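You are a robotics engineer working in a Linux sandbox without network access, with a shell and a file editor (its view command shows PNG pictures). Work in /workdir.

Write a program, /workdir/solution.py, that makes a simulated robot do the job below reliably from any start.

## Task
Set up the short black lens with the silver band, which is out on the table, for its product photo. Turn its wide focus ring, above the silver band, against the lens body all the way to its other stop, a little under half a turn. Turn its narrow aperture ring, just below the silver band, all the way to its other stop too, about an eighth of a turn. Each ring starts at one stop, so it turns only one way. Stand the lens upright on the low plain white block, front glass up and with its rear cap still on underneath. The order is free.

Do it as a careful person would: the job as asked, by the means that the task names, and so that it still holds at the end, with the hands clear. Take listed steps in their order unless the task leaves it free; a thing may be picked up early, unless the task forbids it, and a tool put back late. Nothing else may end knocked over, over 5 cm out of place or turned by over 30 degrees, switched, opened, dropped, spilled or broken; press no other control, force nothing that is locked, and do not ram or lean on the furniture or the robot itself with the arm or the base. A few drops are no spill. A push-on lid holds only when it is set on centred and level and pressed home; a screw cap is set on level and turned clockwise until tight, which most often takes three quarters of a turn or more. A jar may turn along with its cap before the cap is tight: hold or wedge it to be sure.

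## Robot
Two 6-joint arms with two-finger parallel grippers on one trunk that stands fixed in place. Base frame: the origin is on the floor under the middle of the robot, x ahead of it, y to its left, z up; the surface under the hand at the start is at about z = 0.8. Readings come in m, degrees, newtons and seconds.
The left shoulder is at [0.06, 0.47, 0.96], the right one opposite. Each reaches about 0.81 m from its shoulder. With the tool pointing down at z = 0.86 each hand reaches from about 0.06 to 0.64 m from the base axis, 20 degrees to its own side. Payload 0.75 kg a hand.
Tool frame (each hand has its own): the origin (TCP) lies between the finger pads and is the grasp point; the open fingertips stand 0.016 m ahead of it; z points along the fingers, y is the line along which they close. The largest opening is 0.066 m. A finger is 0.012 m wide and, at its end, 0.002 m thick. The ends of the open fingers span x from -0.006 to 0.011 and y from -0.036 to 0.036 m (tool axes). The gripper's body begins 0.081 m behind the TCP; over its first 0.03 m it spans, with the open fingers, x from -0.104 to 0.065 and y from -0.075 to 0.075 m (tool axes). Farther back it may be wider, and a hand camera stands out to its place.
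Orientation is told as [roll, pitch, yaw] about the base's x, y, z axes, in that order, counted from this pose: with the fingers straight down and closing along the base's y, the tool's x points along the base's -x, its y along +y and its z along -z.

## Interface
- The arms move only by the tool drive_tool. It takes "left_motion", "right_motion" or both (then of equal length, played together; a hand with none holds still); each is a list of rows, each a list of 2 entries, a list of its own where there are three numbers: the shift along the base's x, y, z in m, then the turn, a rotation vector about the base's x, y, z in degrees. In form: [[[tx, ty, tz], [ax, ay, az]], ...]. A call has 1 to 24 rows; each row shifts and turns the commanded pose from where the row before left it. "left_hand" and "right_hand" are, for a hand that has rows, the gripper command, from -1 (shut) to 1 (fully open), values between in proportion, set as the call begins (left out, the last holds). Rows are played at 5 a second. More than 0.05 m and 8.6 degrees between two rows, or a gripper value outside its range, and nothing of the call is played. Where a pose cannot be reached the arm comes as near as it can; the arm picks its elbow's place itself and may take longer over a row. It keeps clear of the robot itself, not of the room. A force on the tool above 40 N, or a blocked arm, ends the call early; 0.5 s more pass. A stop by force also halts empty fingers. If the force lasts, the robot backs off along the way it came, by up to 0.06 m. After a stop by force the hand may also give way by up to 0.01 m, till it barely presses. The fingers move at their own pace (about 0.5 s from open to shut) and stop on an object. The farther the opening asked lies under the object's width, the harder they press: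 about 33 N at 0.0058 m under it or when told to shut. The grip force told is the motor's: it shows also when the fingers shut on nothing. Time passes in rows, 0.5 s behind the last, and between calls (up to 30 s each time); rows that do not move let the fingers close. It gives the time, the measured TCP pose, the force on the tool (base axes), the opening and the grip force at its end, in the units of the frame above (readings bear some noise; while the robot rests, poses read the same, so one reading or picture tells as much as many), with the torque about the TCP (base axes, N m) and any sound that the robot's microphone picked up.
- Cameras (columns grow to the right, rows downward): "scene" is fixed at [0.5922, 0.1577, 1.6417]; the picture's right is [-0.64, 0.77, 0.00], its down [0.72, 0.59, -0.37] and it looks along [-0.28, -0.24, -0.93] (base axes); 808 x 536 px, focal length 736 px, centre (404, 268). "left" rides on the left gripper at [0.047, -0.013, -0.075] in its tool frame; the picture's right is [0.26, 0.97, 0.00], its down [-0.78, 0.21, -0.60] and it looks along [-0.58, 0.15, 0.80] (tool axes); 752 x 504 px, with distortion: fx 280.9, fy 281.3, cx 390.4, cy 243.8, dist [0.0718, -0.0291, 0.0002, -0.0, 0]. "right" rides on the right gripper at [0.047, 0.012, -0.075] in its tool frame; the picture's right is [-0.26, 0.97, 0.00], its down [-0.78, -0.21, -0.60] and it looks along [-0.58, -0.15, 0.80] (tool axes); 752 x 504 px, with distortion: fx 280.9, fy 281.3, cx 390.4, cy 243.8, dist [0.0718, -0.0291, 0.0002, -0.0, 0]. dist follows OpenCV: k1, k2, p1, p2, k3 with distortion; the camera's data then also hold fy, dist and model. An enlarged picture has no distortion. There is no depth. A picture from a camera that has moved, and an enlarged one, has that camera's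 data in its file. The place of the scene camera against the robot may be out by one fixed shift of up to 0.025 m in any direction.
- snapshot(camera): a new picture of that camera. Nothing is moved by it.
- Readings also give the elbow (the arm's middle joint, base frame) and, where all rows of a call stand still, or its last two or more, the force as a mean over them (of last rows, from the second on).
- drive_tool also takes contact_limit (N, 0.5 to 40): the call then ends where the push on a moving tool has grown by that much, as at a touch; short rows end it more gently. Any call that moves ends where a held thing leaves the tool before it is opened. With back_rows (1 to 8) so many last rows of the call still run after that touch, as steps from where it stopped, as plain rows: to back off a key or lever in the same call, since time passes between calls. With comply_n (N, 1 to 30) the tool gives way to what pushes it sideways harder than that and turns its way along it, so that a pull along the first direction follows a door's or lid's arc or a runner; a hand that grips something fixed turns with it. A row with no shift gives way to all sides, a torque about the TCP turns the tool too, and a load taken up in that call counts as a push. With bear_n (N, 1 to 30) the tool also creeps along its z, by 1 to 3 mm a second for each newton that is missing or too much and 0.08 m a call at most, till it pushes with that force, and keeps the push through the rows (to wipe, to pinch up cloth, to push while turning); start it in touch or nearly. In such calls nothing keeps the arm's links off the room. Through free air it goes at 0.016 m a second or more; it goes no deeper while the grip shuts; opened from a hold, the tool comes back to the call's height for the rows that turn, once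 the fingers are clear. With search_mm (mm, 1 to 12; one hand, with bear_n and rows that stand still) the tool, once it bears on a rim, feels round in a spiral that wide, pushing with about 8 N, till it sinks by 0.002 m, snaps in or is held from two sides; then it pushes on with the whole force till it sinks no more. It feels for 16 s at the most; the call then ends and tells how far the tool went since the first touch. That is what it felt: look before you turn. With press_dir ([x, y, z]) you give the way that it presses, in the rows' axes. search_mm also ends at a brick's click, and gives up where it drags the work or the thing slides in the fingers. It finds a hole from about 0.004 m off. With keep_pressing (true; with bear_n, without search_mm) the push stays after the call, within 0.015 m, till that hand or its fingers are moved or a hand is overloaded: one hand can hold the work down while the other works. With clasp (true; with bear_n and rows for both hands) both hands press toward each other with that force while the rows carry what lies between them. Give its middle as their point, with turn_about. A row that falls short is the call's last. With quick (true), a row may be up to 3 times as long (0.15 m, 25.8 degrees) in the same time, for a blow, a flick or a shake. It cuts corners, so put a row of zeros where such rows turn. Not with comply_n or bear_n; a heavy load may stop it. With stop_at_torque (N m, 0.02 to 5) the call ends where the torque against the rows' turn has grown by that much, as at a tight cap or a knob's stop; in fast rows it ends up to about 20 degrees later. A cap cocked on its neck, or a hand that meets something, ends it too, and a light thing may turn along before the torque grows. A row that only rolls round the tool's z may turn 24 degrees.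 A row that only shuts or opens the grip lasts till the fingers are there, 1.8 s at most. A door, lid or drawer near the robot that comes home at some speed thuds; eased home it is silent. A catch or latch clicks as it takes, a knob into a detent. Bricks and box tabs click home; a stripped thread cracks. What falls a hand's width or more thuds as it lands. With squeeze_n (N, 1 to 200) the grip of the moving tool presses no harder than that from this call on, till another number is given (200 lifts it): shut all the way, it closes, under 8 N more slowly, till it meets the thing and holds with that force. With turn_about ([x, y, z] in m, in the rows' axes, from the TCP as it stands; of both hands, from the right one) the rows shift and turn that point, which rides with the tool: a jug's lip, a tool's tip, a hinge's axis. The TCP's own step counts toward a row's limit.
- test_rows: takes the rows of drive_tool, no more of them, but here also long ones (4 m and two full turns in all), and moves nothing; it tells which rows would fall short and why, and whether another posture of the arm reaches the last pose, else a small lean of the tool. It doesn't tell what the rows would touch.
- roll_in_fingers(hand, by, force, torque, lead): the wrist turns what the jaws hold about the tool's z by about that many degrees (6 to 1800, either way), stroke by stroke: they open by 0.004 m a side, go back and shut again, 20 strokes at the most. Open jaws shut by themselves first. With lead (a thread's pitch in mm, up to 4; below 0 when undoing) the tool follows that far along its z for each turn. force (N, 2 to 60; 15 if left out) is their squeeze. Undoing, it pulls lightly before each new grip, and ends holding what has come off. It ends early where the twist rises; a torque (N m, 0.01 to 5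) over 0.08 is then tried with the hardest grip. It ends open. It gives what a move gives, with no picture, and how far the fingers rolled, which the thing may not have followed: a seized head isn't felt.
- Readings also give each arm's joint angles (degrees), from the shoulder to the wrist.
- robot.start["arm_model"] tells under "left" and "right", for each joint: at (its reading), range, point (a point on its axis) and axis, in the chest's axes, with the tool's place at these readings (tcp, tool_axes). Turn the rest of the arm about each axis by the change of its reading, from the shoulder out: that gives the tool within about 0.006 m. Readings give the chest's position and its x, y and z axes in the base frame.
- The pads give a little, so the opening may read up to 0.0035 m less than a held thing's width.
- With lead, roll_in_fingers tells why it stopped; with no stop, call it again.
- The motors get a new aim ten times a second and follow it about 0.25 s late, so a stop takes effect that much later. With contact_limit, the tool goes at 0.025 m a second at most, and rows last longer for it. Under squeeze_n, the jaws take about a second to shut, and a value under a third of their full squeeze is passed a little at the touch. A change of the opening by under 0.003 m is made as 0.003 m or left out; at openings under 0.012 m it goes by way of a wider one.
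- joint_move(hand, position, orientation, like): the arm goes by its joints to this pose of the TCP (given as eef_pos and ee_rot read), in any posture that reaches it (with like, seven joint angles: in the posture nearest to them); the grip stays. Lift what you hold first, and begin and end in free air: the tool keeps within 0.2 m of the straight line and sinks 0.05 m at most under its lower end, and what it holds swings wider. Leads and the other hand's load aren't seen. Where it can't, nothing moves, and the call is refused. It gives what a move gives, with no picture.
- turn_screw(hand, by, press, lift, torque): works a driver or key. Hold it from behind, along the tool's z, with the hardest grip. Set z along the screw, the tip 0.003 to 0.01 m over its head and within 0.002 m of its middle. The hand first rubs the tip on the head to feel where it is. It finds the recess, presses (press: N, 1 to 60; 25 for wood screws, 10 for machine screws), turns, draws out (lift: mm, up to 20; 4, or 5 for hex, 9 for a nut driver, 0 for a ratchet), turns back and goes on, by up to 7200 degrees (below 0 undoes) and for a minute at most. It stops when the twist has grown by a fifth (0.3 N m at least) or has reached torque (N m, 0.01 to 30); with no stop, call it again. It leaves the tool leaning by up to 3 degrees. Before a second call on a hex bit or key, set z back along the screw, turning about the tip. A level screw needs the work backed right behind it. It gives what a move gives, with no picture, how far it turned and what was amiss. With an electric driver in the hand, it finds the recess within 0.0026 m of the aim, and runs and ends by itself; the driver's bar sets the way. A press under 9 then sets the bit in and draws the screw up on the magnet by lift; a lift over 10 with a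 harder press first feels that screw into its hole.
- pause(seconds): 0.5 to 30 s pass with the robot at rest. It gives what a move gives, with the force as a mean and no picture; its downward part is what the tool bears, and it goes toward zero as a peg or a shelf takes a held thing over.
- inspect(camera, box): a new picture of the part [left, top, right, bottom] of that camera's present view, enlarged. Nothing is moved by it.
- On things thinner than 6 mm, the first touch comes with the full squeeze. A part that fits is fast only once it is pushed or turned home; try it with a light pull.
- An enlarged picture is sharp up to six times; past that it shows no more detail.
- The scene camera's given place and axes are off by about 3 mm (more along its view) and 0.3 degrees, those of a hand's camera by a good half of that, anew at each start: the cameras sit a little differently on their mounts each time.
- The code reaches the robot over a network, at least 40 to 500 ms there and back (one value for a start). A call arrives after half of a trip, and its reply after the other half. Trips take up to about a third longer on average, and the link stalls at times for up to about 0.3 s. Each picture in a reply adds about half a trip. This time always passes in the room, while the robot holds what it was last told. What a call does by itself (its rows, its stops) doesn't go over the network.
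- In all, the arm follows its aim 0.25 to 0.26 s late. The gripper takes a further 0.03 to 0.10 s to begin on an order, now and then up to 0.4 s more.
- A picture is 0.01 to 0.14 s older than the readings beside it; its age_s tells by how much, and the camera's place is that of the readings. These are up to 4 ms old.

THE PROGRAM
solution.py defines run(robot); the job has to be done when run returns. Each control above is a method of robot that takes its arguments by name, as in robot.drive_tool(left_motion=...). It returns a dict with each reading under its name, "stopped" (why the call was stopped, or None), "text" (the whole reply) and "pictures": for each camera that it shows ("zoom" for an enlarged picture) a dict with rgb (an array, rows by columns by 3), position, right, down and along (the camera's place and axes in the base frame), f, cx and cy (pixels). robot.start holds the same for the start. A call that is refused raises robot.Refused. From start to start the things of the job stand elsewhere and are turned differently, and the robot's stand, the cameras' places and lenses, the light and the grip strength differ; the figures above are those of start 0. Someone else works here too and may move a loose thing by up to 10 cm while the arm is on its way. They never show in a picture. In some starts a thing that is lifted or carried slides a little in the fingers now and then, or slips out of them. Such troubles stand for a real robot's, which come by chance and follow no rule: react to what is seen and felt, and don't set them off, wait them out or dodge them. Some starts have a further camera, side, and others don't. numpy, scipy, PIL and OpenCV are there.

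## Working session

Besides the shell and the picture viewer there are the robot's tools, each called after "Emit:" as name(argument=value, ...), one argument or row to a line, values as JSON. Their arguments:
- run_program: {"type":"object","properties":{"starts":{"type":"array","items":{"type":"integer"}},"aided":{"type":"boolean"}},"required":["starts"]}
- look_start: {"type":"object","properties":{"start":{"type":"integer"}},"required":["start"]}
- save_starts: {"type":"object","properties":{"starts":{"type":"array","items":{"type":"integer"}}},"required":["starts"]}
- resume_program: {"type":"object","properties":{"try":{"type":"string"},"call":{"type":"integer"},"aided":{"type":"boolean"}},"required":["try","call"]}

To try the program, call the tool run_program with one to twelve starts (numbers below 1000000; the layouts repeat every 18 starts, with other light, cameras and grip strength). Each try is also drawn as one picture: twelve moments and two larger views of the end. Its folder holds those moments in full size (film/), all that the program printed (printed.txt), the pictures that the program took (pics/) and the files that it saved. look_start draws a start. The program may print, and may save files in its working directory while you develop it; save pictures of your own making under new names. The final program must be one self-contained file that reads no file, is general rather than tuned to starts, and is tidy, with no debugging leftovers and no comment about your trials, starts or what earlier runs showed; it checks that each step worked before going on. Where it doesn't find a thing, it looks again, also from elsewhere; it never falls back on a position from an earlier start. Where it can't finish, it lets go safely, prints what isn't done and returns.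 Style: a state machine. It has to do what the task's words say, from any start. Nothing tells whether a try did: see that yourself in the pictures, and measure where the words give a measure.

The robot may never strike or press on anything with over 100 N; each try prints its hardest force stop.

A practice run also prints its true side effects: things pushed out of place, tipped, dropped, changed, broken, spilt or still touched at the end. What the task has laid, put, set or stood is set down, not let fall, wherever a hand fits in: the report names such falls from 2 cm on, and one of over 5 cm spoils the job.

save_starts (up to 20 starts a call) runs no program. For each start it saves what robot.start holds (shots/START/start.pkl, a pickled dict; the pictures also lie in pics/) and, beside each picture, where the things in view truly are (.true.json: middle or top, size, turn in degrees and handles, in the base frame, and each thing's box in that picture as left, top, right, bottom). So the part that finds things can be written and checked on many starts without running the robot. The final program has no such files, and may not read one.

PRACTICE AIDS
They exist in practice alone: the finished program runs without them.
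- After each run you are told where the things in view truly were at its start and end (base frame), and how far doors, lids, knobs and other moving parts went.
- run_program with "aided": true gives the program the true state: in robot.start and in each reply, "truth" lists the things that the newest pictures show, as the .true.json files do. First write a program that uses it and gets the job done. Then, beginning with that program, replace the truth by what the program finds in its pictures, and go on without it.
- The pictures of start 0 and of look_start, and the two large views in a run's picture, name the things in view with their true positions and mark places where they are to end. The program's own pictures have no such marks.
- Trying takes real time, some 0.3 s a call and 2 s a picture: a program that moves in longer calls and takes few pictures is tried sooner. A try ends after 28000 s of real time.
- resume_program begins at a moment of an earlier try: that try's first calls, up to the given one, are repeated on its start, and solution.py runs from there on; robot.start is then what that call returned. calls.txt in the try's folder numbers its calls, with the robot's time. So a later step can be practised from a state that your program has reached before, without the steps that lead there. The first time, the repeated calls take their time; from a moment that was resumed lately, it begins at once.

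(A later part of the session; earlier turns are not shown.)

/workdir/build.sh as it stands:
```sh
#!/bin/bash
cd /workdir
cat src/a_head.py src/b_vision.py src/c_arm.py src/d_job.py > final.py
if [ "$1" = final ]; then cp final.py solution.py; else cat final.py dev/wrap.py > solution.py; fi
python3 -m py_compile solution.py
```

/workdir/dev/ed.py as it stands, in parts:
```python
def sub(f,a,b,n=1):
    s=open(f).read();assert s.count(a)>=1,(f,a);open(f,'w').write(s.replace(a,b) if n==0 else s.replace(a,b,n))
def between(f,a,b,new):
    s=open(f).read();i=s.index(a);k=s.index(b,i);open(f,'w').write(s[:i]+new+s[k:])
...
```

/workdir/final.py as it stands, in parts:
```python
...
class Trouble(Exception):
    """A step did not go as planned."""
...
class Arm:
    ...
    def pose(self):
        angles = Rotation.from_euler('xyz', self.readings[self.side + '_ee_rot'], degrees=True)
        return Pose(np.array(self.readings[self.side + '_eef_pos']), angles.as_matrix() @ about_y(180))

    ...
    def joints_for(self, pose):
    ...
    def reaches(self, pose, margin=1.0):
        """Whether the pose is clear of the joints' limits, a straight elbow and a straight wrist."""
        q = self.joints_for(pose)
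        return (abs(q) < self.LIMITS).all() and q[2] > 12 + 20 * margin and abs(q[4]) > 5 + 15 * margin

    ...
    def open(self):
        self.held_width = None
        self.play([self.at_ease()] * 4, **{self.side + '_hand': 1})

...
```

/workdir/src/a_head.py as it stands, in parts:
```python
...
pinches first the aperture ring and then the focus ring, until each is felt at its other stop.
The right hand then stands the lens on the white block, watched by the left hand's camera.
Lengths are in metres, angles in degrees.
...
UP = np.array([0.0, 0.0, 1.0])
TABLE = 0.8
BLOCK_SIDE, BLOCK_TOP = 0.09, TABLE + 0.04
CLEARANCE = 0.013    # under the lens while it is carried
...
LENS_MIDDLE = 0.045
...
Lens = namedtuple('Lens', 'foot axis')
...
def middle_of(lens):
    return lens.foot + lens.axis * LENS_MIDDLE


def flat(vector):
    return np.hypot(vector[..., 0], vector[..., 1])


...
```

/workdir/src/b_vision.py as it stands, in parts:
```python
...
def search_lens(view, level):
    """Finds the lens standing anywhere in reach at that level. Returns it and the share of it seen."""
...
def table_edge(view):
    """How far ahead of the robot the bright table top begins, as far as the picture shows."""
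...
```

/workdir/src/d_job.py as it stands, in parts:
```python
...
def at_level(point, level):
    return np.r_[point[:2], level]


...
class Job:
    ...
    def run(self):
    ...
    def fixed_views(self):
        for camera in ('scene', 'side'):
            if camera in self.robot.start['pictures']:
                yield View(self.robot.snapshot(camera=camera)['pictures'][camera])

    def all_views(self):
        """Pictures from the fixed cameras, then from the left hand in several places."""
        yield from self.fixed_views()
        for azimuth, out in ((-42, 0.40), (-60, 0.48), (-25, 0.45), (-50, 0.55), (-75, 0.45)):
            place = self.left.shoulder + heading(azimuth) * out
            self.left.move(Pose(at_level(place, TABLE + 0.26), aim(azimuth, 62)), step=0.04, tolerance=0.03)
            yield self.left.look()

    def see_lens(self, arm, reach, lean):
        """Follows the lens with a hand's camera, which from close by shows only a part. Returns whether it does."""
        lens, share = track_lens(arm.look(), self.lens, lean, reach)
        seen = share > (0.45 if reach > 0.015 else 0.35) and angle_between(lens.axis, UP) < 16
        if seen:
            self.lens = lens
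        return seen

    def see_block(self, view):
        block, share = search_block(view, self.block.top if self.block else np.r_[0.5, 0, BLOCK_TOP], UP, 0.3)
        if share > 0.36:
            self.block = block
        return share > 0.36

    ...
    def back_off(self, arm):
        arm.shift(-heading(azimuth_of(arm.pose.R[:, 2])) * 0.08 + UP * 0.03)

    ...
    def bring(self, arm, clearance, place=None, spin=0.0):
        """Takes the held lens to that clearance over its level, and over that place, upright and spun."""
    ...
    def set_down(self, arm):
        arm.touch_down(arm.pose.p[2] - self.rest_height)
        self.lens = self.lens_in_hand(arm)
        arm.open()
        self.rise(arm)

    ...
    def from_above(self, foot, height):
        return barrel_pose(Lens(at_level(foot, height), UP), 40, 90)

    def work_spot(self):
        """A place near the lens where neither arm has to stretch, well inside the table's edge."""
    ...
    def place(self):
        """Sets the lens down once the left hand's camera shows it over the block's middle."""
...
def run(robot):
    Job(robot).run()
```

```bash
cd /workdir; cat src/d_job.py
```

```text
# ---------------------------------------------------------------- the job

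def hold_pose(lens, azimuth, pitch, height, contact):
    """The tool's pose that puts `contact` (tool axes) on the lens's axis at that height."""
    axes = frame_of(lens.axis) @ aim(azimuth, pitch)
    return Pose(lens.foot + lens.axis * height - axes @ contact, axes)


def barrel_pose(lens, azimuth, pitch):
    return hold_pose(lens, azimuth, pitch, 0.0835, (0.001 if pitch == 90 else 0.0027, 0, 0.011))


def ring_pose(lens, azimuth, ring):
    """The fingertips' upper corners lie on the ring, beside its widest place."""
    short = Lens(lens.foot - heading(azimuth) * ring.short, lens.axis)
    return hold_pose(short, azimuth, ring.pitch, ring.height, FINGER_EDGES[1] * (1, 0, 1))


def at_level(point, level):
    return np.r_[point[:2], level]


def distance_to_line(point, start, end):
    way = (end - start) * (1, 1, 0)
    return flat(start + way * np.clip((point - start) @ way / (way @ way + 1e-9), 0, 1) - point)


class Progress:
    """How far the work on a ring has come."""

    def __init__(self, ring):
        self.ring = ring
        self.sense = -1     # the way the lens is to roll in the ring
        self.turned = 0.0   # how far it has rolled freely
        self.pinches = 0
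        self.doubted = self.done = False

    def note_stop(self):
        """A stop at once is the one the ring began at. One that comes early is felt for a second time."""
        travel = self.turned * self.sense
        if travel < self.ring.span / 3:
            self.sense = -self.sense
        elif travel > self.ring.span - 14 or self.doubted:
            self.done = True
        else:
            self.doubted = True


class Job:
    """The state machine: each state is a method that returns the next one."""

    def __init__(self, robot):
        self.robot = robot
        readings = dict(robot.start)
        self.left, self.right = Arm(robot, 'left', readings), Arm(robot, 'right', readings)
        self.lens = self.block = None
        self.level = TABLE          # of the surface under the lens
        self.offset = np.zeros(3)   # of the working hand's readings against the survey
        self.edge = np.inf          # how far ahead the table is known to begin
        self.azimuth = 0.0          # along which the right hand comes to the rings
        self.rest_height = TABLE    # of the holding tool, when the lens would stand
        self.upright = UP           # the lens's axis as it stood, in the holding arm's readings
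        self.in_hand = None         # the lens in the holding tool's axes
        self.progress = [Progress(ring) for ring in RINGS]
        self.carries = 0
        self.placed = False

    def run(self):
        state, troubles = self.survey, 0
        while state and troubles <= MOST_TROUBLES:
            try:
                state = state()
            except (Trouble, self.robot.Refused) as trouble:
                print(f'{state.__name__}: {trouble}')
                troubles += 1
                self.let_go()
                state = self.survey
        undone = [f'the {part.ring.name} ring is not at its other stop' for part in self.progress if not part.done]
        undone += ['the lens is not standing on the block'] * (not self.placed)
        print('Not done: ' + '; '.join(undone) if undone else 'Done.')

    @property
    def next_ring(self):
        return next((part for part in self.progress if not part.done and part.pinches < MOST_PINCHES), None)

    @property
    def block_middle(self):
        return self.block.top + self.offset

    # seeing

    def fixed_views(self):
        for camera in ('scene', 'side'):
            if camera in self.robot.start['pictures']:
                yield View(self.robot.snapshot(camera=camera)['pictures'][camera])

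    def all_views(self):
        """Pictures from the fixed cameras, then from the left hand in several places."""
        yield from self.fixed_views()
        for azimuth, out in ((-42, 0.40), (-60, 0.48), (-25, 0.45), (-50, 0.55), (-75, 0.45)):
            place = self.left.shoulder + heading(azimuth) * out
            self.left.move(Pose(at_level(place, TABLE + 0.26), aim(azimuth, 62)), step=0.04, tolerance=0.03)
            yield self.left.look()

    def see_lens(self, arm, reach, lean):
        """Follows the lens with a hand's camera, which from close by shows only a part. Returns whether it does."""
        lens, share = track_lens(arm.look(), self.lens, lean, reach)
        seen = share > (0.45 if reach > 0.015 else 0.35) and angle_between(lens.axis, UP) < 16
        if seen:
            self.lens = lens
        return seen

    def see_block(self, view):
        block, share = search_block(view, self.block.top if self.block else np.r_[0.5, 0, BLOCK_TOP], UP, 0.3)
        if share > 0.36:
            self.block = block
        return share > 0.36

    def follow_block(self):
        """Sees whether someone has moved the block."""
        self.see_block(next(self.fixed_views()))

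    def lens_in_hand(self, arm):
        tool = arm.pose
        return Lens(tool.p + tool.R @ self.in_hand.foot, tool.R @ self.in_hand.axis)

    def note_hold(self, arm):
        tool = arm.pose
        self.in_hand = Lens(tool.R.T @ (self.lens.foot - tool.p), tool.R.T @ self.lens.axis)

    def check_hold(self, arm):
        """Sees how the lens sits in the hand now, and that the fingers still have enough of it."""
        before = self.lens = self.lens_in_hand(arm)
        if self.see_lens(arm, 0.015, 3.0):
            self.note_hold(arm)
            self.rest_height += before.foot[2] - self.lens.foot[2]
        if (FINGER_EDGES[2] * (1, 0, 1) - self.in_hand.foot) @ self.in_hand.axis > 0.085:
            raise Trouble('the lens has slid to the fingertips')

    # moving

    def park(self, arm):
        side = np.sign(arm.shoulder[1])
        azimuth, out, height, pitch = (-48, 0.34, 0.27, 75) if side > 0 else (42, 0.40, 0.23, 10)
        goal = Pose(at_level(arm.shoulder + heading(azimuth) * out, TABLE + height), aim(azimuth, pitch))
        if np.linalg.norm(arm.pose.p - goal.p) > 0.03 or np.linalg.norm(turn_between(arm.pose.R, goal.R)) > 8:
            arm.swing(goal, int(side))

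    def rise(self, arm):
        """Takes the hand up, clear of the lens's top."""
        gap = self.level + 0.15 - arm.pose.p[2]
        if gap > 0:
            arm.shift(UP * gap, step=0.008)

    def back_off(self, arm):
        arm.shift(-heading(azimuth_of(arm.pose.R[:, 2])) * 0.08 + UP * 0.03)

    def home_in(self, arm, pose_for, offsets):
        """Brings the hand to pose_for(lens) by way of two offsets, and looks at each place."""
        stages = ((offsets[0], 0.03, 0.02, 0.045, 4.0), (offsets[1], 0.012, 0.004, 0.018, 4.0),
                  (0, 0.005, 0.003, 0.012, 0.4))
        for stage, (offset, step, tolerance, reach, lean) in enumerate(stages):
            for attempt in range(4):
                goal = pose_for(self.lens)
                arm.move(Pose(goal.p + offset, goal.R), step=step, tolerance=tolerance * 0.8)
                if not self.see_lens(arm, reach, lean):
                    raise Trouble(f'the {arm.side} camera does not show the lens where it was')
                miss = pose_for(self.lens).p + offset - arm.pose.p
                if max(np.linalg.norm(miss), abs(miss @ goal.R[:, 1]) / 0.6) < tolerance * (1 + attempt / 6):
                    break
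                if stage == 2 and np.linalg.norm(miss) > 0.009:
                    raise Trouble('the lens is not between the fingers')
            else:
                raise Trouble(f'the {arm.side} hand does not come to the lens')

    def take(self, arm, azimuth, pitch):
        """Grips the standing lens by its front barrel."""
        if pitch > 45:
            offsets = -aim(azimuth, pitch)[:, 2] * [[0.08], [0.025]]
        else:
            offsets = -heading(azimuth) * [[0.09], [0.04]] + UP * 0.004
        expected = self.lens.foot
        self.home_in(arm, lambda lens: barrel_pose(lens, azimuth, pitch), offsets)
        self.offset += (self.lens.foot - expected) * (1, 1, 0)
        arm.close(8)
        arm.close(200)
        if not 0.057 < arm.width < 0.061:
            raise Trouble('the fingers are not on the barrel')
        arm.held_width, self.rest_height, self.upright = arm.width, arm.pose.p[2], self.lens.axis
        self.note_hold(arm)
        self.follow_block()

    def bring(self, arm, clearance, place=None, spin=0.0):
        """Takes the held lens to that clearance over its level, and over that place, upright and spun."""
        tool, lens = arm.pose, self.lens_in_hand(arm)
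        lean = angle_between(lens.axis, self.upright)
        axes = about_z(spin) @ (frame_of(self.upright) @ frame_of(lens.axis).T if lean > 5 else np.eye(3)) @ tool.R
        floor = lens.foot[2] - tool.p[2] + self.rest_height
        goal = Pose(at_level(lens.foot if place is None else place, floor + clearance) - axes @ self.in_hand.foot, axes)
        self.rest_height = goal.p[2] - clearance
        arm.move(goal, step=0.008 if place is None else 0.012, tolerance=0.005)
        self.check_hold(arm)

    def set_level(self, level):
        self.rest_height += level - self.level
        self.level = level

    def transfer(self, arm, place, level, spin=0.0):
        """Carries the lens, just taken, to a little above that place. It stays low, except over the block."""
        start, block = self.lens.foot, self.block_middle
        self.bring(arm, CLEARANCE)
        in_the_way = distance_to_line(block, start, place) < min(BLOCK_BERTH, flat(block - start) - 0.005)
        if self.level == TABLE and (in_the_way or level == BLOCK_TOP):
            share = (flat(block - start) - BLOCK_BERTH) / flat(place - start)
            if share > 0.1:
                self.bring(arm, CLEARANCE, start + (place - start) * share, spin * share)
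                spin *= 1 - share
            self.set_level(BLOCK_TOP)
            self.bring(arm, CLEARANCE)
        self.bring(arm, CLEARANCE, place, spin)
        self.set_level(level)

    def set_down(self, arm):
        arm.touch_down(arm.pose.p[2] - self.rest_height)
        self.lens = self.lens_in_hand(arm)
        arm.open()
        self.rise(arm)

    def release_ring(self, roll=0):
        """Opens the right hand and draws it back. The lens may roll on meanwhile, so that a brushing
        finger can only turn the ring toward its new stop."""
        left, right = self.left, self.right
        left.play([left.at_ease()] * 2)
        right.open()
        start = right.pose
        rows = right.rows_through(right.line_to(Pose(start.p - heading(self.azimuth) * 0.012, start.R), 0.0025)[0])
        reply = self.robot.drive_tool(right_motion=rows, left_motion=left.rows_through(left.roll_path(roll, len(rows))))
        right.note(reply)
        left.note(reply)
        right.shift(-heading(self.azimuth) * 0.04, step=0.01)

    def let_go(self):
        """Sets the lens down if it is held, and takes both hands clear of it."""
        def right_off_ring():
            if not self.right.held_width and flat(self.right.pose.p - self.left.pose.p) < 0.07:
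                self.right.open()
                self.right.shift(-heading(self.azimuth) * 0.06, step=0.01)

        def put_down(arm):
            if arm.held_width:
                arm.touch_down(arm.pose.p[2] - self.rest_height)

        steps = [right_off_ring]
        for arm in (self.right, self.left):
            steps += [lambda arm=arm: put_down(arm), arm.open, lambda arm=arm: self.rise(arm)]
        for step in steps + [lambda: self.park(self.right), lambda: self.park(self.left)]:
            try:
                step()
            except (Trouble, self.robot.Refused) as trouble:
                print(f'letting go: {trouble}')

    # planning

    def room_for_camera(self, foot, azimuth):
        """How far beside the block's middle the right hand's camera passes on its way to a lens at foot."""
        return distance_to_line(self.block_middle, foot - heading(azimuth) * 0.075, foot - heading(azimuth) * 0.2)

    def best_azimuth(self, foot):
        """The right hand's best way to the rings of a lens at foot, as (cost, azimuth); None if there is none."""
        lens, choices = Lens(at_level(foot, TABLE + 0.02), UP), []
        for azimuth in range(0, 61, 10):
            room, poses = self.room_for_camera(foot, azimuth), [ring_pose(lens, azimuth, ring) for ring in RINGS]
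            if room > BLOCK_BERTH and all(map(self.right.reaches, poses)):
                stretch = max(0, 72 - self.right.joints_for(poses[0])[2])
                choices.append((max(0, 0.15 - room) + abs(azimuth - 40) / 2000 + stretch / 200, azimuth))
        return min(choices, default=None)

    def from_above(self, foot, height):
        return barrel_pose(Lens(at_level(foot, height), UP), 40, 90)

    def work_spot(self):
        """A place near the lens where neither arm has to stretch, well inside the table's edge."""
        foot, choices = self.lens.foot, []
        for spot in lattice(np.arange(max(self.edge + 0.08, 0.35), 0.53, 0.01), np.arange(0.0, 0.24, 0.01), [TABLE]):
            pose = self.from_above(spot, TABLE + 0.03)
            way = flat(spot - self.block_middle) > BLOCK_BERTH + 0.01 and self.left.reaches(pose) and self.best_azimuth(spot)
            if way:
                stretch = max(0, 52 - self.left.joints_for(pose)[2])
                choices.append((flat(spot - foot) / 2 + way[0] + stretch / 150, tuple(spot)))
        if not choices:
            raise Trouble('there is no room to work on the lens')
        return np.array(min(choices)[1])

    def plan_carry(self, grips, start, goal):
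        """A hand, its pitch and its azimuths at both ends with which to carry the lens from start to goal.

        Of the grips that reach, the first is taken that leaves the elbow well bent."""
        best = np.inf, None
        for arm, pitch in grips:
            for swerve in (0, -15, -30, -45) if arm is self.left else (-15, -30, -45, 0):
                for end_swerve in (swerve, -25, -45):
                    ends = np.array([azimuth_of(start - arm.shoulder) + swerve,
                                     azimuth_of(goal - arm.shoulder) + end_swerve])
                    way = [barrel_pose(Lens(start + (goal - start) * share + UP * height, UP),
                                       ends @ (1 - share, share), pitch)
                           for share, height in ((0, 0), (0, 0.07), (0.25, 0), (0.5, 0), (0.75, 0), (1, 0), (1, 0.05))]
                    stretch = max(0, 60 - min(arm.joints_for(pose)[2] for pose in (way[0], way[-2])))
                    if stretch < best[0] - 3 and all(arm.reaches(pose, 0.7) for pose in way):
                        best = stretch, (arm, pitch, *ends)
        if best[1] is None:
            raise Trouble('the lens is out of reach')
        return best[1]

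    # states

    def survey(self):
        """With both hands out of the way, finds the lens and the block."""
        self.park(self.right)
        self.park(self.left)
        middle, block_seen, self.offset = None, False, np.zeros(3)
        for view in self.all_views():
            block_seen = block_seen or self.see_block(view)
            self.edge = min(self.edge, table_edge(view))
            if middle is None:
                lens, share = search_lens(view, TABLE)
                if share > 0.6:
                    eye, middle = view.eye, middle_of(lens)
            if middle is not None and self.block:
                on_table, on_block = (at_level(eye + (middle - eye) * (level + LENS_MIDDLE - eye[2]) / (middle - eye)[2],
                                               level) for level in (TABLE, BLOCK_TOP))
                raised = flat(on_block - self.block.top) < 0.05
                if block_seen or raised:
                    self.lens = Lens(on_block if raised else on_table, UP)
                    self.level = self.lens.foot[2]
                    return self.choose
        raise Trouble('the lens is not in sight' if middle is None else 'the block is not in sight')

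    def choose(self):
        if not self.next_ring:
            self.placed = self.level == BLOCK_TOP and flat(self.lens.foot - self.block.top) < 0.013
            return None if self.placed or self.carries == MOST_CARRIES else self.carry
        within_reach = self.left.reaches(self.from_above(self.lens.foot, self.level + 0.035), 0.8)
        return self.hold if within_reach else self.fetch

    def fetch(self):
        """Brings the lens to where the left hand can take it from above."""
        grips = [(self.left, pitch) for pitch in (70, 60, 50, 40, 30)] + [(self.right, 20)]
        arm, pitch, first, last = self.plan_carry(grips, self.lens.foot, self.work_spot())
        self.take(arm, first, pitch)
        self.transfer(arm, self.work_spot(), TABLE, last - first)
        self.set_down(arm)
        if arm is self.right:
            self.back_off(arm)
            return self.survey
        return self.choose

    def hold(self):
        """The left hand takes the lens from above and holds it over the work spot."""
        self.take(self.left, 60, 90)
        spot = self.work_spot()
        self.azimuth = self.best_azimuth(spot)[1]
        if flat(spot - self.lens.foot) > 0.012:
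            self.transfer(self.left, spot, TABLE)
        return self.pinch

    def pinch(self):
        """The left wrist winds up for the turn, and the right hand takes the next ring."""
        left, right, part = self.left, self.right, self.next_ring
        ring = part.ring
        if left.pose.p[2] < self.rest_height + 0.006:
            self.bring(left, ring.lift)
        yaw, roll = azimuth_of(-left.pose.R[:, 0]), left.joints_for(left.command)[5]
        left.roll(min(self.azimuth - part.sense * ring.lead - yaw, roll + 165))
        self.bring(left, ring.lift)
        if flat(self.in_hand.foot + self.in_hand.axis * ring.height) > 0.008:
            raise Trouble('the lens sits askew in the left hand')
        self.follow_block()
        if self.room_for_camera(self.lens.foot, self.azimuth) < BLOCK_BERTH - 0.02:
            raise Trouble('the block is in the way')
        self.home_in(right, lambda lens: ring_pose(lens, self.azimuth, ring),
                     -heading(self.azimuth) * [[0.07], [0.028]] + UP * [[0.008], [0]])
        for squeeze in (5, ring.squeeze):
            right.close(squeeze)
            if not ring.widths[0] < right.width < ring.widths[1]:
                raise Trouble(f'the fingers are not on the {ring.name} ring')
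        return self.turn_ring

    def turn_ring(self):
        """Rolls the lens in small steps until its ring, which is held still, is felt at a stop.

        At a stop the wrist's torque rises, or rises a little as the lens begins to roll out of the pinch."""
        left, right, part = self.left, self.right, self.next_ring
        widths, twists, felt = [right.width], [0.05] * 3, 0
        while felt < 2 and len(widths) < part.ring.span / 3 + 10 and widths[-1] > widths[0] - 0.003:
            rolled = left.roll(part.sense * (2 if felt else 3))
            widths.append(right.width)
            twists.append(-part.sense * left.twist)
            resisted = twists[-1] - np.median(twists) > STOP_TWIST / (3 if widths[-1] < widths[-2] - 0.0002 else 1)
            felt = felt + 1 if resisted else 0
            part.turned += rolled * (not resisted)
        part.pinches += 1
        if felt:
            part.note_stop()
        self.release_ring(part.sense * 30 * part.done)
        return self.pinch if self.next_ring else self.put_back

    def put_back(self):
        self.right.shift(-heading(self.azimuth) * 0.03 + UP * 0.05)
        self.check_hold(self.left)
        self.set_down(self.left)
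        return self.survey

    def carry(self):
        """The right hand takes the lens and brings it over the block."""
        right = self.right
        self.carries += 1
        _, pitch, first, last = self.plan_carry([(right, 20), (right, 28)], self.lens.foot, self.block.top)
        self.take(right, first, pitch)
        self.transfer(right, self.block_middle, BLOCK_TOP, last - first)
        return self.place

    def place(self):
        """Sets the lens down once the left hand's camera shows it over the block's middle."""
        left, right = self.left, self.right
        for _ in range(4):
            way = self.lens.foot - left.shoulder
            post = at_level(left.shoulder + heading(azimuth_of(way)) * min(flat(way) - 0.19, 0.57), TABLE + 0.24)
            if np.linalg.norm(left.pose.p - post) > 0.03:
                left.move(Pose(post, aim(azimuth_of(way), 60)), step=0.03, tolerance=0.03)
            view = left.look()
            lens, share = track_lens(view, self.lens, reach=0.045)
            if share < 0.5:
                raise Trouble('the left camera does not show the lens')
            under = lens.foot - lens.axis * (right.pose.p[2] - self.rest_height)
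            block, share = search_block(view, under, lens.axis, 0.15)
            if share < 0.28:
                raise Trouble('the left camera does not show the block')
            miss = (block.top - under) * (1, 1, 0)
            if flat(miss) < 0.006:
                self.set_down(right)
                self.back_off(right)
                return self.survey
            self.bring(right, CLEARANCE, self.lens.foot + miss)
        raise Trouble('the lens does not come over the block')


def run(robot):
    Job(robot).run()
```

```bash
cd /workdir; cat dev/k2.py; cat dev/ed.py; cat dev/wrap.py; cat dev/tv.sh; ls runs | tail -30
```

```text
exec(open('final.py').read())
import pickle,json,glob,time
np.set_printoptions(precision=3,suppress=True,linewidth=200)
class R: pass
for s in range(18):
    r=R();r.start=pickle.load(open(f'shots/{s}/start.pkl','rb'));j=Job(r);T={}
    for f in glob.glob(f'shots/{s}/pics/*.true.json'):
        for t in json.load(open(f))['things']: T[t['name']]=t
    j.right.bend_sign=-1
    j.lens=Lens(np.array(T['fixed telephoto lens']['centre'])-[0,0,.048],UP);j.block=Block(np.array(T['low display block']['centre'])+[0,0,.02],0);j.edge=table_edge(View(r.start['pictures']['scene']))
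    t0=time.time();o=f'{s:2d} e{j.edge:.2f} L{j.lens.foot[:2]} B{j.block.top[:2]} '
    spot=j.work_spot();o+=f'spot{spot[:2]} '
    if j.choose().__name__=='fetch':
        a,p,f,l=j.plan_carry([(j.left,p) for p in(70,60,50,40,30)]+[(j.right,20)],j.lens.foot,spot)
        o+=f'{a.side} {p} {f:.0f} {l:.0f} q2={a.joints_for(barrel_pose(j.lens,f,p))[2]:.0f} '
    j.lens=Lens(spot,UP)
    c,az=j.best_azimuth(j.lens.foot);o+=f'az {az} c {c:.3f} '
    a,p,f,l=j.plan_carry([(j.right,20),(j.right,28)],j.lens.foot,j.block.top);o+=f'carry {p} {f:.0f} {l:.0f}'
    print(o,np.round(j.right.joints_for(ring_pose(j.lens,az,RINGS[0]))),np.round(j.left.joints_for(j.from_above(spot,.83))[2]),np.round(j.right.joints_for(barrel_pose(j.lens,f,p))[2:5]),np.round(j.right.joints_for(barrel_pose(Lens(j.block.top,UP),l,p))[2:5]),'%.1fs'%(time.time()-t0))
def sub(f,a,b,n=1):
    s=open(f).read();assert s.count(a)>=1,(f,a);open(f,'w').write(s.replace(a,b) if n==0 else s.replace(a,b,n))
def between(f,a,b,new):
    s=open(f).read();i=s.index(a);k=s.index(b,i);open(f,'w').write(s[:i]+new+s[k:])
V,A,J,H='src/b_vision.py','src/c_arm.py','src/d_job.py','src/a_head.py'


# ======== dev wrapper
import pickle, time
np.set_printoptions(precision=1, suppress=True, linewidth=200)
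LOG=[];FITS=[];TR={};NP=[0];FULL=open('trace.txt','w')
def P(*a): print(*a,file=FULL,flush=True)
def tr():
    o=''
    if 'rear lens cap' in TR:
        t=TR['rear lens cap'];o+=f" cap{t['centre']} y{t['yaw']} t{t['tilt']}"
    for n,k in(('focus ring','foc'),('fixed telephoto aperture ring','ap')):
        if n in TR:o+=f" {k} {TR[n]['now']}"
    return o
class Spy:
    def __init__(s,r): s.r=r;s.start=r.start;s.Refused=r.Refused;s.n=0;LOG.append(('start',{},{a:b for a,b in r.start.items() if a!='pictures'}))
    def __getattr__(s,name):
        def f(**k):
            assert s.n<900
            r=getattr(s.r,name)(**k);s.n+=1;LOG.append((name,k,{a:b for a,b in r.items() if a!='pictures'}))
            for t in r.get('truth',[]): TR[t['name']]=t
            if name!='snapshot':
                for h in('left','right'):
                    if h+'_motion' in k or k.get('hand')==h:
                        ex=[l for l in r['text'].split('\n') if l.split(':')[0] not in r and 'allow a turn' not in l]
                        P(f"  #{s.n} {r['time']:.0f}s {name[:5]} {h[0]} n{len(k.get(h+'_motion',[]))} p{np.array(r[h+'_eef_pos'])*1e3} F{np.array(r[h+'_force'])} Tz {r['left_ft_torque'][2]:.2f} {r['right_ft_torque'][2]:.2f} w {r['left_width']*1e3:.1f} {r['right_width']*1e3:.1f} q{np.delete(r[h+'_joint angles'],2)}",k.get(h+'_hand',''),r['stopped'] or '',ex or '',tr() if r.get('truth') else '')
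            return r
        return f
def overlay(view,lens=None,block=None,up=UP):
    im=cv2.cvtColor((255*((view.light-12).clip(0)/255.)**.6).astype('uint8'),cv2.COLOR_GRAY2BGR);im[...,0]=np.where(view.clear>0,im[...,0],120)
    if lens is not None:
        for p in lens_edges(view,lens)[1]: cv2.circle(im,tuple(np.clip(np.round(p),-999,9999).astype(int).tolist()),0,(0,255,0),-1)
    if block is not None:
        c=np.array([[1,1,0],[1,-1,0],[-1,-1,0],[-1,1,0]])*.045@(frame_of(up)@about_z(block.yaw)).T+block.top
        for p in view.project(c): cv2.circle(im,tuple(np.clip(np.round(p),-999,9999).astype(int).tolist()),2,(0,0,255),-1)
    NP[0]+=1;cv2.imwrite(f'v{NP[0]:03d}.jpg',im);return NP[0]
DEPTH=[0]
def spy_fn(name):
    f=globals()[name]
    def g(view,*a,**k):
        DEPTH[0]+=1
        try: r=f(view,*a,**k)
        finally: DEPTH[0]-=1
        if DEPTH[0]==0:
            FITS.append((name,NP[0]+1,dict(vars(view),light=view.light.astype('float16'),gray=None,clear=np.packbits(view.clear)),[tuple(x) if isinstance(x,tuple) else x for x in a],k,(None if r[0] is None else tuple(r[0]),r[1])))
            if isinstance(r[0],Lens): P(f' {name} v{overlay(view,lens=r[0])} foot{r[0].foot*1e3} tilt{np.degrees(r[0].axis[:2])} share {r[1]:.2f}',tr())
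            elif r[0] is None: P(f' {name} v{overlay(view)} none')
            else: P(f' {name} v{overlay(view,block=r[0],up=a[1])} top{r[0].top*1e3} yaw {r[0].yaw} share {r[1]:.2f}',TR.get('low display block',{}).get('centre',''))
        return r
    globals()[name]=g
for n in('track_lens','search_lens','search_block'): spy_fn(n)
def spy_m(cls,name,after=None):
    f=getattr(cls,name)
    def g(self,*a,**k):
        if not after: P(name.upper(),*[getattr(x,'side',None) or np.round(x,3).tolist() for x in a if not callable(x) and not isinstance(x,list)])
        r=f(self,*a,**k)
        if after: after(self,*a,**k)
        return r
    g.__name__=name;setattr(cls,name,g)
for n in 'survey fetch hold pinch turn_ring put_back carry place check take bring transfer set_down release_ring let_go stand_up'.split():
    if hasattr(Job,n): spy_m(Job,n)
spy_m(Arm,'move',lambda s,goal,**k:P(f'   move {s.side[0]} miss{(s.pose.p-goal.p)*1e3} rot{turn_between(goal.R,s.pose.R)} bias{np.round(s.bias,1)}'))
def run(robot):
    spy=Spy(robot)
    try:
        j=Job(spy);P('cal',j.left.finger_shift*1e3,j.left.finger_share,j.right.finger_shift*1e3,j.right.finger_share);j.run()
    finally: pickle.dump(LOG,open('log.pkl','wb'));pickle.dump(FITS,open('fits.pkl','wb'))
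#!/bin/bash
# compact trace view; ring steps are folded
python3 - "$@" <<'P'
import sys,glob,re
f=sorted(glob.glob(f'/workdir/runs/{sys.argv[1]}*/trace.txt'))[0];L=open(f).read().split('\n');o=[];ring=False;buf=[]
for l in L:
    l=re.sub(r' F\[[^]]*\]| q\[[^]]*\]','',l) if 'F' not in sys.argv[2:] else l
    l=re.sub(r' +',' ',l).replace('np.float64','')
    if l.startswith(' move') and 'm' not in sys.argv[2:]: continue
    if ring and l.startswith(' #'): buf.append(l);continue
    if buf: o+=buf[:1]+[' ...']+buf[-4:] if len(buf)>6 and 'r' not in sys.argv[2:] else buf;buf=[]
    ring=l.startswith('TURN_RING');o.append(l[:210])
print('\n'.join(o+buf))
P
010_start3
011_start0
011_start1
011_start2
011_start3
012_start0
012_start10
012_start2
012_start3
012_start4
012_start7
013_start0
014_start0
014_start1
014_start10
014_start2
014_start4
014_start7
015_start11
015_start12
015_start13
015_start14
015_start15
015_start16
015_start17
015_start3
015_start5
015_start6
015_start8
015_start9
```

```bash
cd /workdir; cp -r src src_v3; python3 - <<'E'
exec(open('dev/ed.py').read())
sub(J,"self.see_lens(arm, 0.015, 3.0)","self.see_lens(arm, 0.01, 0.4)")
sub(J,"""        within_reach = self.left.reaches(self.from_above(self.lens.foot, self.level + 0.035), 0.8)
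        return self.hold if within_reach else self.fetch
""","""        elbow = self.left.joints_for(self.from_above(self.lens.foot, self.level + 0.035))[2]
        return self.hold if elbow > 42 or flat(self.work_spot() - self.lens.foot) < 0.025 else self.fetch
""")
between(J,"    def place(self):","def run(robot)",'''    def place(self):
        """Sets the lens down once the scene camera shows it over the block's middle."""
        right = self.right
        for _ in range(4):
            view, level = next(self.fixed_views()), BLOCK_TOP + right.pose.p[2] - self.rest_height
            self.see_block(view)
            lens, share = search_lens(view, level)
            if share > 0.6:
                self.offset = (self.lens.foot - foot_at(level, lens, view)) * (1, 1, 0)
            if flat(self.block_middle - self.lens.foot) < 0.006:
                self.set_down(right)
                self.back_off(right)
                return self.survey
            self.bring(right, CLEARANCE, self.block_middle)
        raise Trouble('the lens does not come over the block')


''')
sub(J,'''def distance_to_line''','''def foot_at(level, lens, view):
    """Where a lens seen from afar stands, if it stands at that level."""
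    sight = middle_of(lens) - view.eye
    return at_level(view.eye + sight * (level + LENS_MIDDLE - view.eye[2]) / sight[2], level)


def distance_to_line''')
between(J,"        middle, block_seen, self.offset","    def choose",'''        feet, block_seen, self.offset = None, False, np.zeros(3)
        for view in self.all_views():
            block_seen = block_seen or self.see_block(view)
            self.edge = min(self.edge, table_edge(view))
            if not feet:
                lens, share = search_lens(view, TABLE)
                if share > 0.6:
                    feet = foot_at(TABLE, lens, view), foot_at(BLOCK_TOP, lens, view)
            if feet and self.block:
                raised = flat(feet[1] - self.block.top) < 0.05
                if block_seen or raised:
                    self.lens = Lens(feet[1] if raised else feet[0], UP)
                    self.level = self.lens.foot[2]
                    return self.choose
        raise Trouble('the block is not in sight' if feet else 'the lens is not in sight')

''')
sub(H,"The right hand then stands the lens on the white block, watched by the left hand's camera.","The right hand then stands the lens on the white block, watched by the scene camera.")
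E
./build.sh; sed -i "s/o+=f'spot{spot\[:2\]} '/o+=f'spot{spot[:2]} q2here={j.left.joints_for(j.from_above(j.lens.foot,.835))[2]:.0f} '/" dev/k2.py; python3 dev/k2.py
```

```text
 0 e0.28 L[0.49 0.09] B[ 0.509 -0.076] spot[0.42 0.1 ] q2here=18 left 70 -41 -46 q2=62 az 40 c 0.004 carry 20 43 26 [ 65.  63.  71.  50. -31. -36.] 53.0 [ 73.  53. -25.] [ 94.  47. -29.] 2.6s
 1 e0.31 L[0.49 0.04] B[ 0.539 -0.118] spot[0.41 0.09] q2here=0 left 60 -45 -47 q2=63 az 40 c 0.000 carry 20 43 21 [ 65.  61.  75.  48. -33. -34.] 53.0 [ 77.  49. -27.] [ 95.  46. -29.] 1.9s
 2 e0.24 L[0.44 0.09] B[ 0.452 -0.107] spot[0.41 0.09] q2here=43 az 40 c 0.000 carry 20 43 28 [ 65.  61.  75.  48. -33. -34.] 53.0 [ 77.  49. -27.] [109.  41. -35.] 1.4s
 3 e0.25 L[0.44 0.09] B[ 0.47  -0.073] spot[0.41 0.09] q2here=43 az 40 c 0.000 carry 20 43 29 [ 65.  61.  75.  48. -33. -34.] 53.0 [ 77.  49. -27.] [101.  44. -32.] 1.3s
 4 e0.35 L[0.54 0.14] B[0.552 0.02 ] spot[0.43 0.11] q2here=0 left 70 -35 -44 q2=59 az 50 c 0.014 carry 20 42 30 [ 60.  63.  70.  24. -24. -19.] 53.0 [ 69.  56. -24.] [ 66.  69. -21.] 1.0s
 5 e0.29 L[0.49 0.04] B[ 0.531 -0.127] spot[0.41 0.09] q2here=0 left 60 -45 -47 q2=63 az 40 c 0.000 carry 20 43 21 [ 65.  61.  75.  48. -33. -34.] 53.0 [ 77.  49. -27.] [ 98.  45. -30.] 2.3s
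 6 e0.28 L[0.49 0.09] B[ 0.514 -0.07 ] spot[0.42 0.1 ] q2here=18 left 70 -41 -46 q2=62 az 40 c 0.004 carry 20 43 26 [ 65.  63.  71.  50. -31. -36.] 53.0 [ 73.  53. -25.] [ 92.  48. -29.] 2.6s
 7 e0.36 L[0.54 0.04] B[ 0.573 -0.118] spot[0.44 0.11] q2here=0 left 50 -42 -68 q2=62 az 50 c 0.022 carry 20 42 19 [ 59.  64.  68.  23. -23. -18.] 50.0 [ 67.  58. -23.] [ 88.  50. -27.] 1.0s
 8 e0.25 L[0.44 0.09] B[ 0.465 -0.085] spot[0.42 0.1 ] q2here=43 az 40 c 0.004 carry 20 43 29 [ 65.  63.  71.  50. -31. -36.] 53.0 [ 73.  53. -25.] [104.  43. -33.] 1.3s
 9 e0.28 L[0.49 0.09] B[ 0.512 -0.049] spot[0.42 0.1 ] q2here=18 left 70 -41 -46 q2=62 az 40 c 0.003 carry 20 43 28 [ 65.  63.  71.  50. -31. -36.] 53.0 [ 73.  53. -25.] [ 89.  49. -27.] 2.3s
10 e0.25 L[0.44 0.14] B[0.471 0.009] spot[0.38 0.11] q2here=57 az 40 c 0.000 carry 20 46 34 [ 70.  62.  73.  55. -34. -39.] 66.0 [ 77.  50. -26.] [ 85.  52. -26.] 0.5s
11 e0.31 L[0.49 0.09] B[ 0.532 -0.063] spot[0.42 0.1 ] q2here=18 left 70 -41 -46 q2=62 az 40 c 0.004 carry 20 43 26 [ 65.  63.  71.  50. -31. -36.] 53.0 [ 73.  53. -25.] [ 88.  50. -27.] 1.2s
12 e0.25 L[0.44 0.09] B[ 0.485 -0.04 ] spot[0.42 0.1 ] q2here=43 az 40 c 0.004 carry 20 43 30 [ 65.  63.  71.  50. -31. -36.] 53.0 [ 73.  53. -25.] [ 92.  48. -29.] 0.8s
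13 e0.29 L[0.49 0.09] B[ 0.531 -0.114] spot[0.42 0.1 ] q2here=18 left 70 -41 -46 q2=62 az 40 c 0.004 carry 20 43 22 [ 65.  63.  71.  50. -31. -36.] 53.0 [ 73.  53. -25.] [ 96.  46. -30.] 1.5s
14 e0.34 L[0.54 0.04] B[ 0.57 -0.1 ] spot[0.42 0.1 ] q2here=0 left 50 -42 -71 q2=62 az 40 c 0.004 carry 20 43 21 [ 65.  63.  70.  50. -31. -36.] 53.0 [ 73.  53. -25.] [ 86.  52. -26.] 0.9s
15 e0.29 L[0.49 0.09] B[ 0.5   -0.087] spot[0.42 0.1 ] q2here=18 left 70 -41 -46 q2=62 az 40 c 0.004 carry 20 43 26 [ 65.  63.  71.  50. -31. -36.] 53.0 [ 73.  53. -25.] [ 98.  45. -30.] 1.5s
16 e0.28 L[0.49 0.04] B[ 0.502 -0.152] spot[0.41 0.09] q2here=0 left 60 -45 -47 q2=63 az 40 c 0.000 carry 20 43 21 [ 65.  61.  75.  48. -33. -34.] 53.0 [ 77.  49. -27.] [107.  42. -34.] 1.7s
17 e0.34 L[0.54 0.04] B[ 0.584 -0.098] spot[0.42 0.1 ] q2here=0 left 50 -42 -71 q2=62 az 40 c 0.004 carry 20 43 20 [ 65.  63.  71.  50. -31. -36.] 53.0 [ 73.  53. -25.] [ 82.  54. -25.] 0.9s
```

```bash
cd /workdir; python3 - <<'E'
exec(open('dev/ed.py').read())
sub(J,"return self.hold if elbow > 42 or flat(self.work_spot() - self.lens.foot) < 0.025 else self.fetch","return self.hold if elbow > 50 else self.fetch")
sub(J,"""            return self.survey
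        return self.choose

    def hold""","""            return self.survey
        return self.hold

    def hold""")
E
./build.sh
```

```text
(no output)
```

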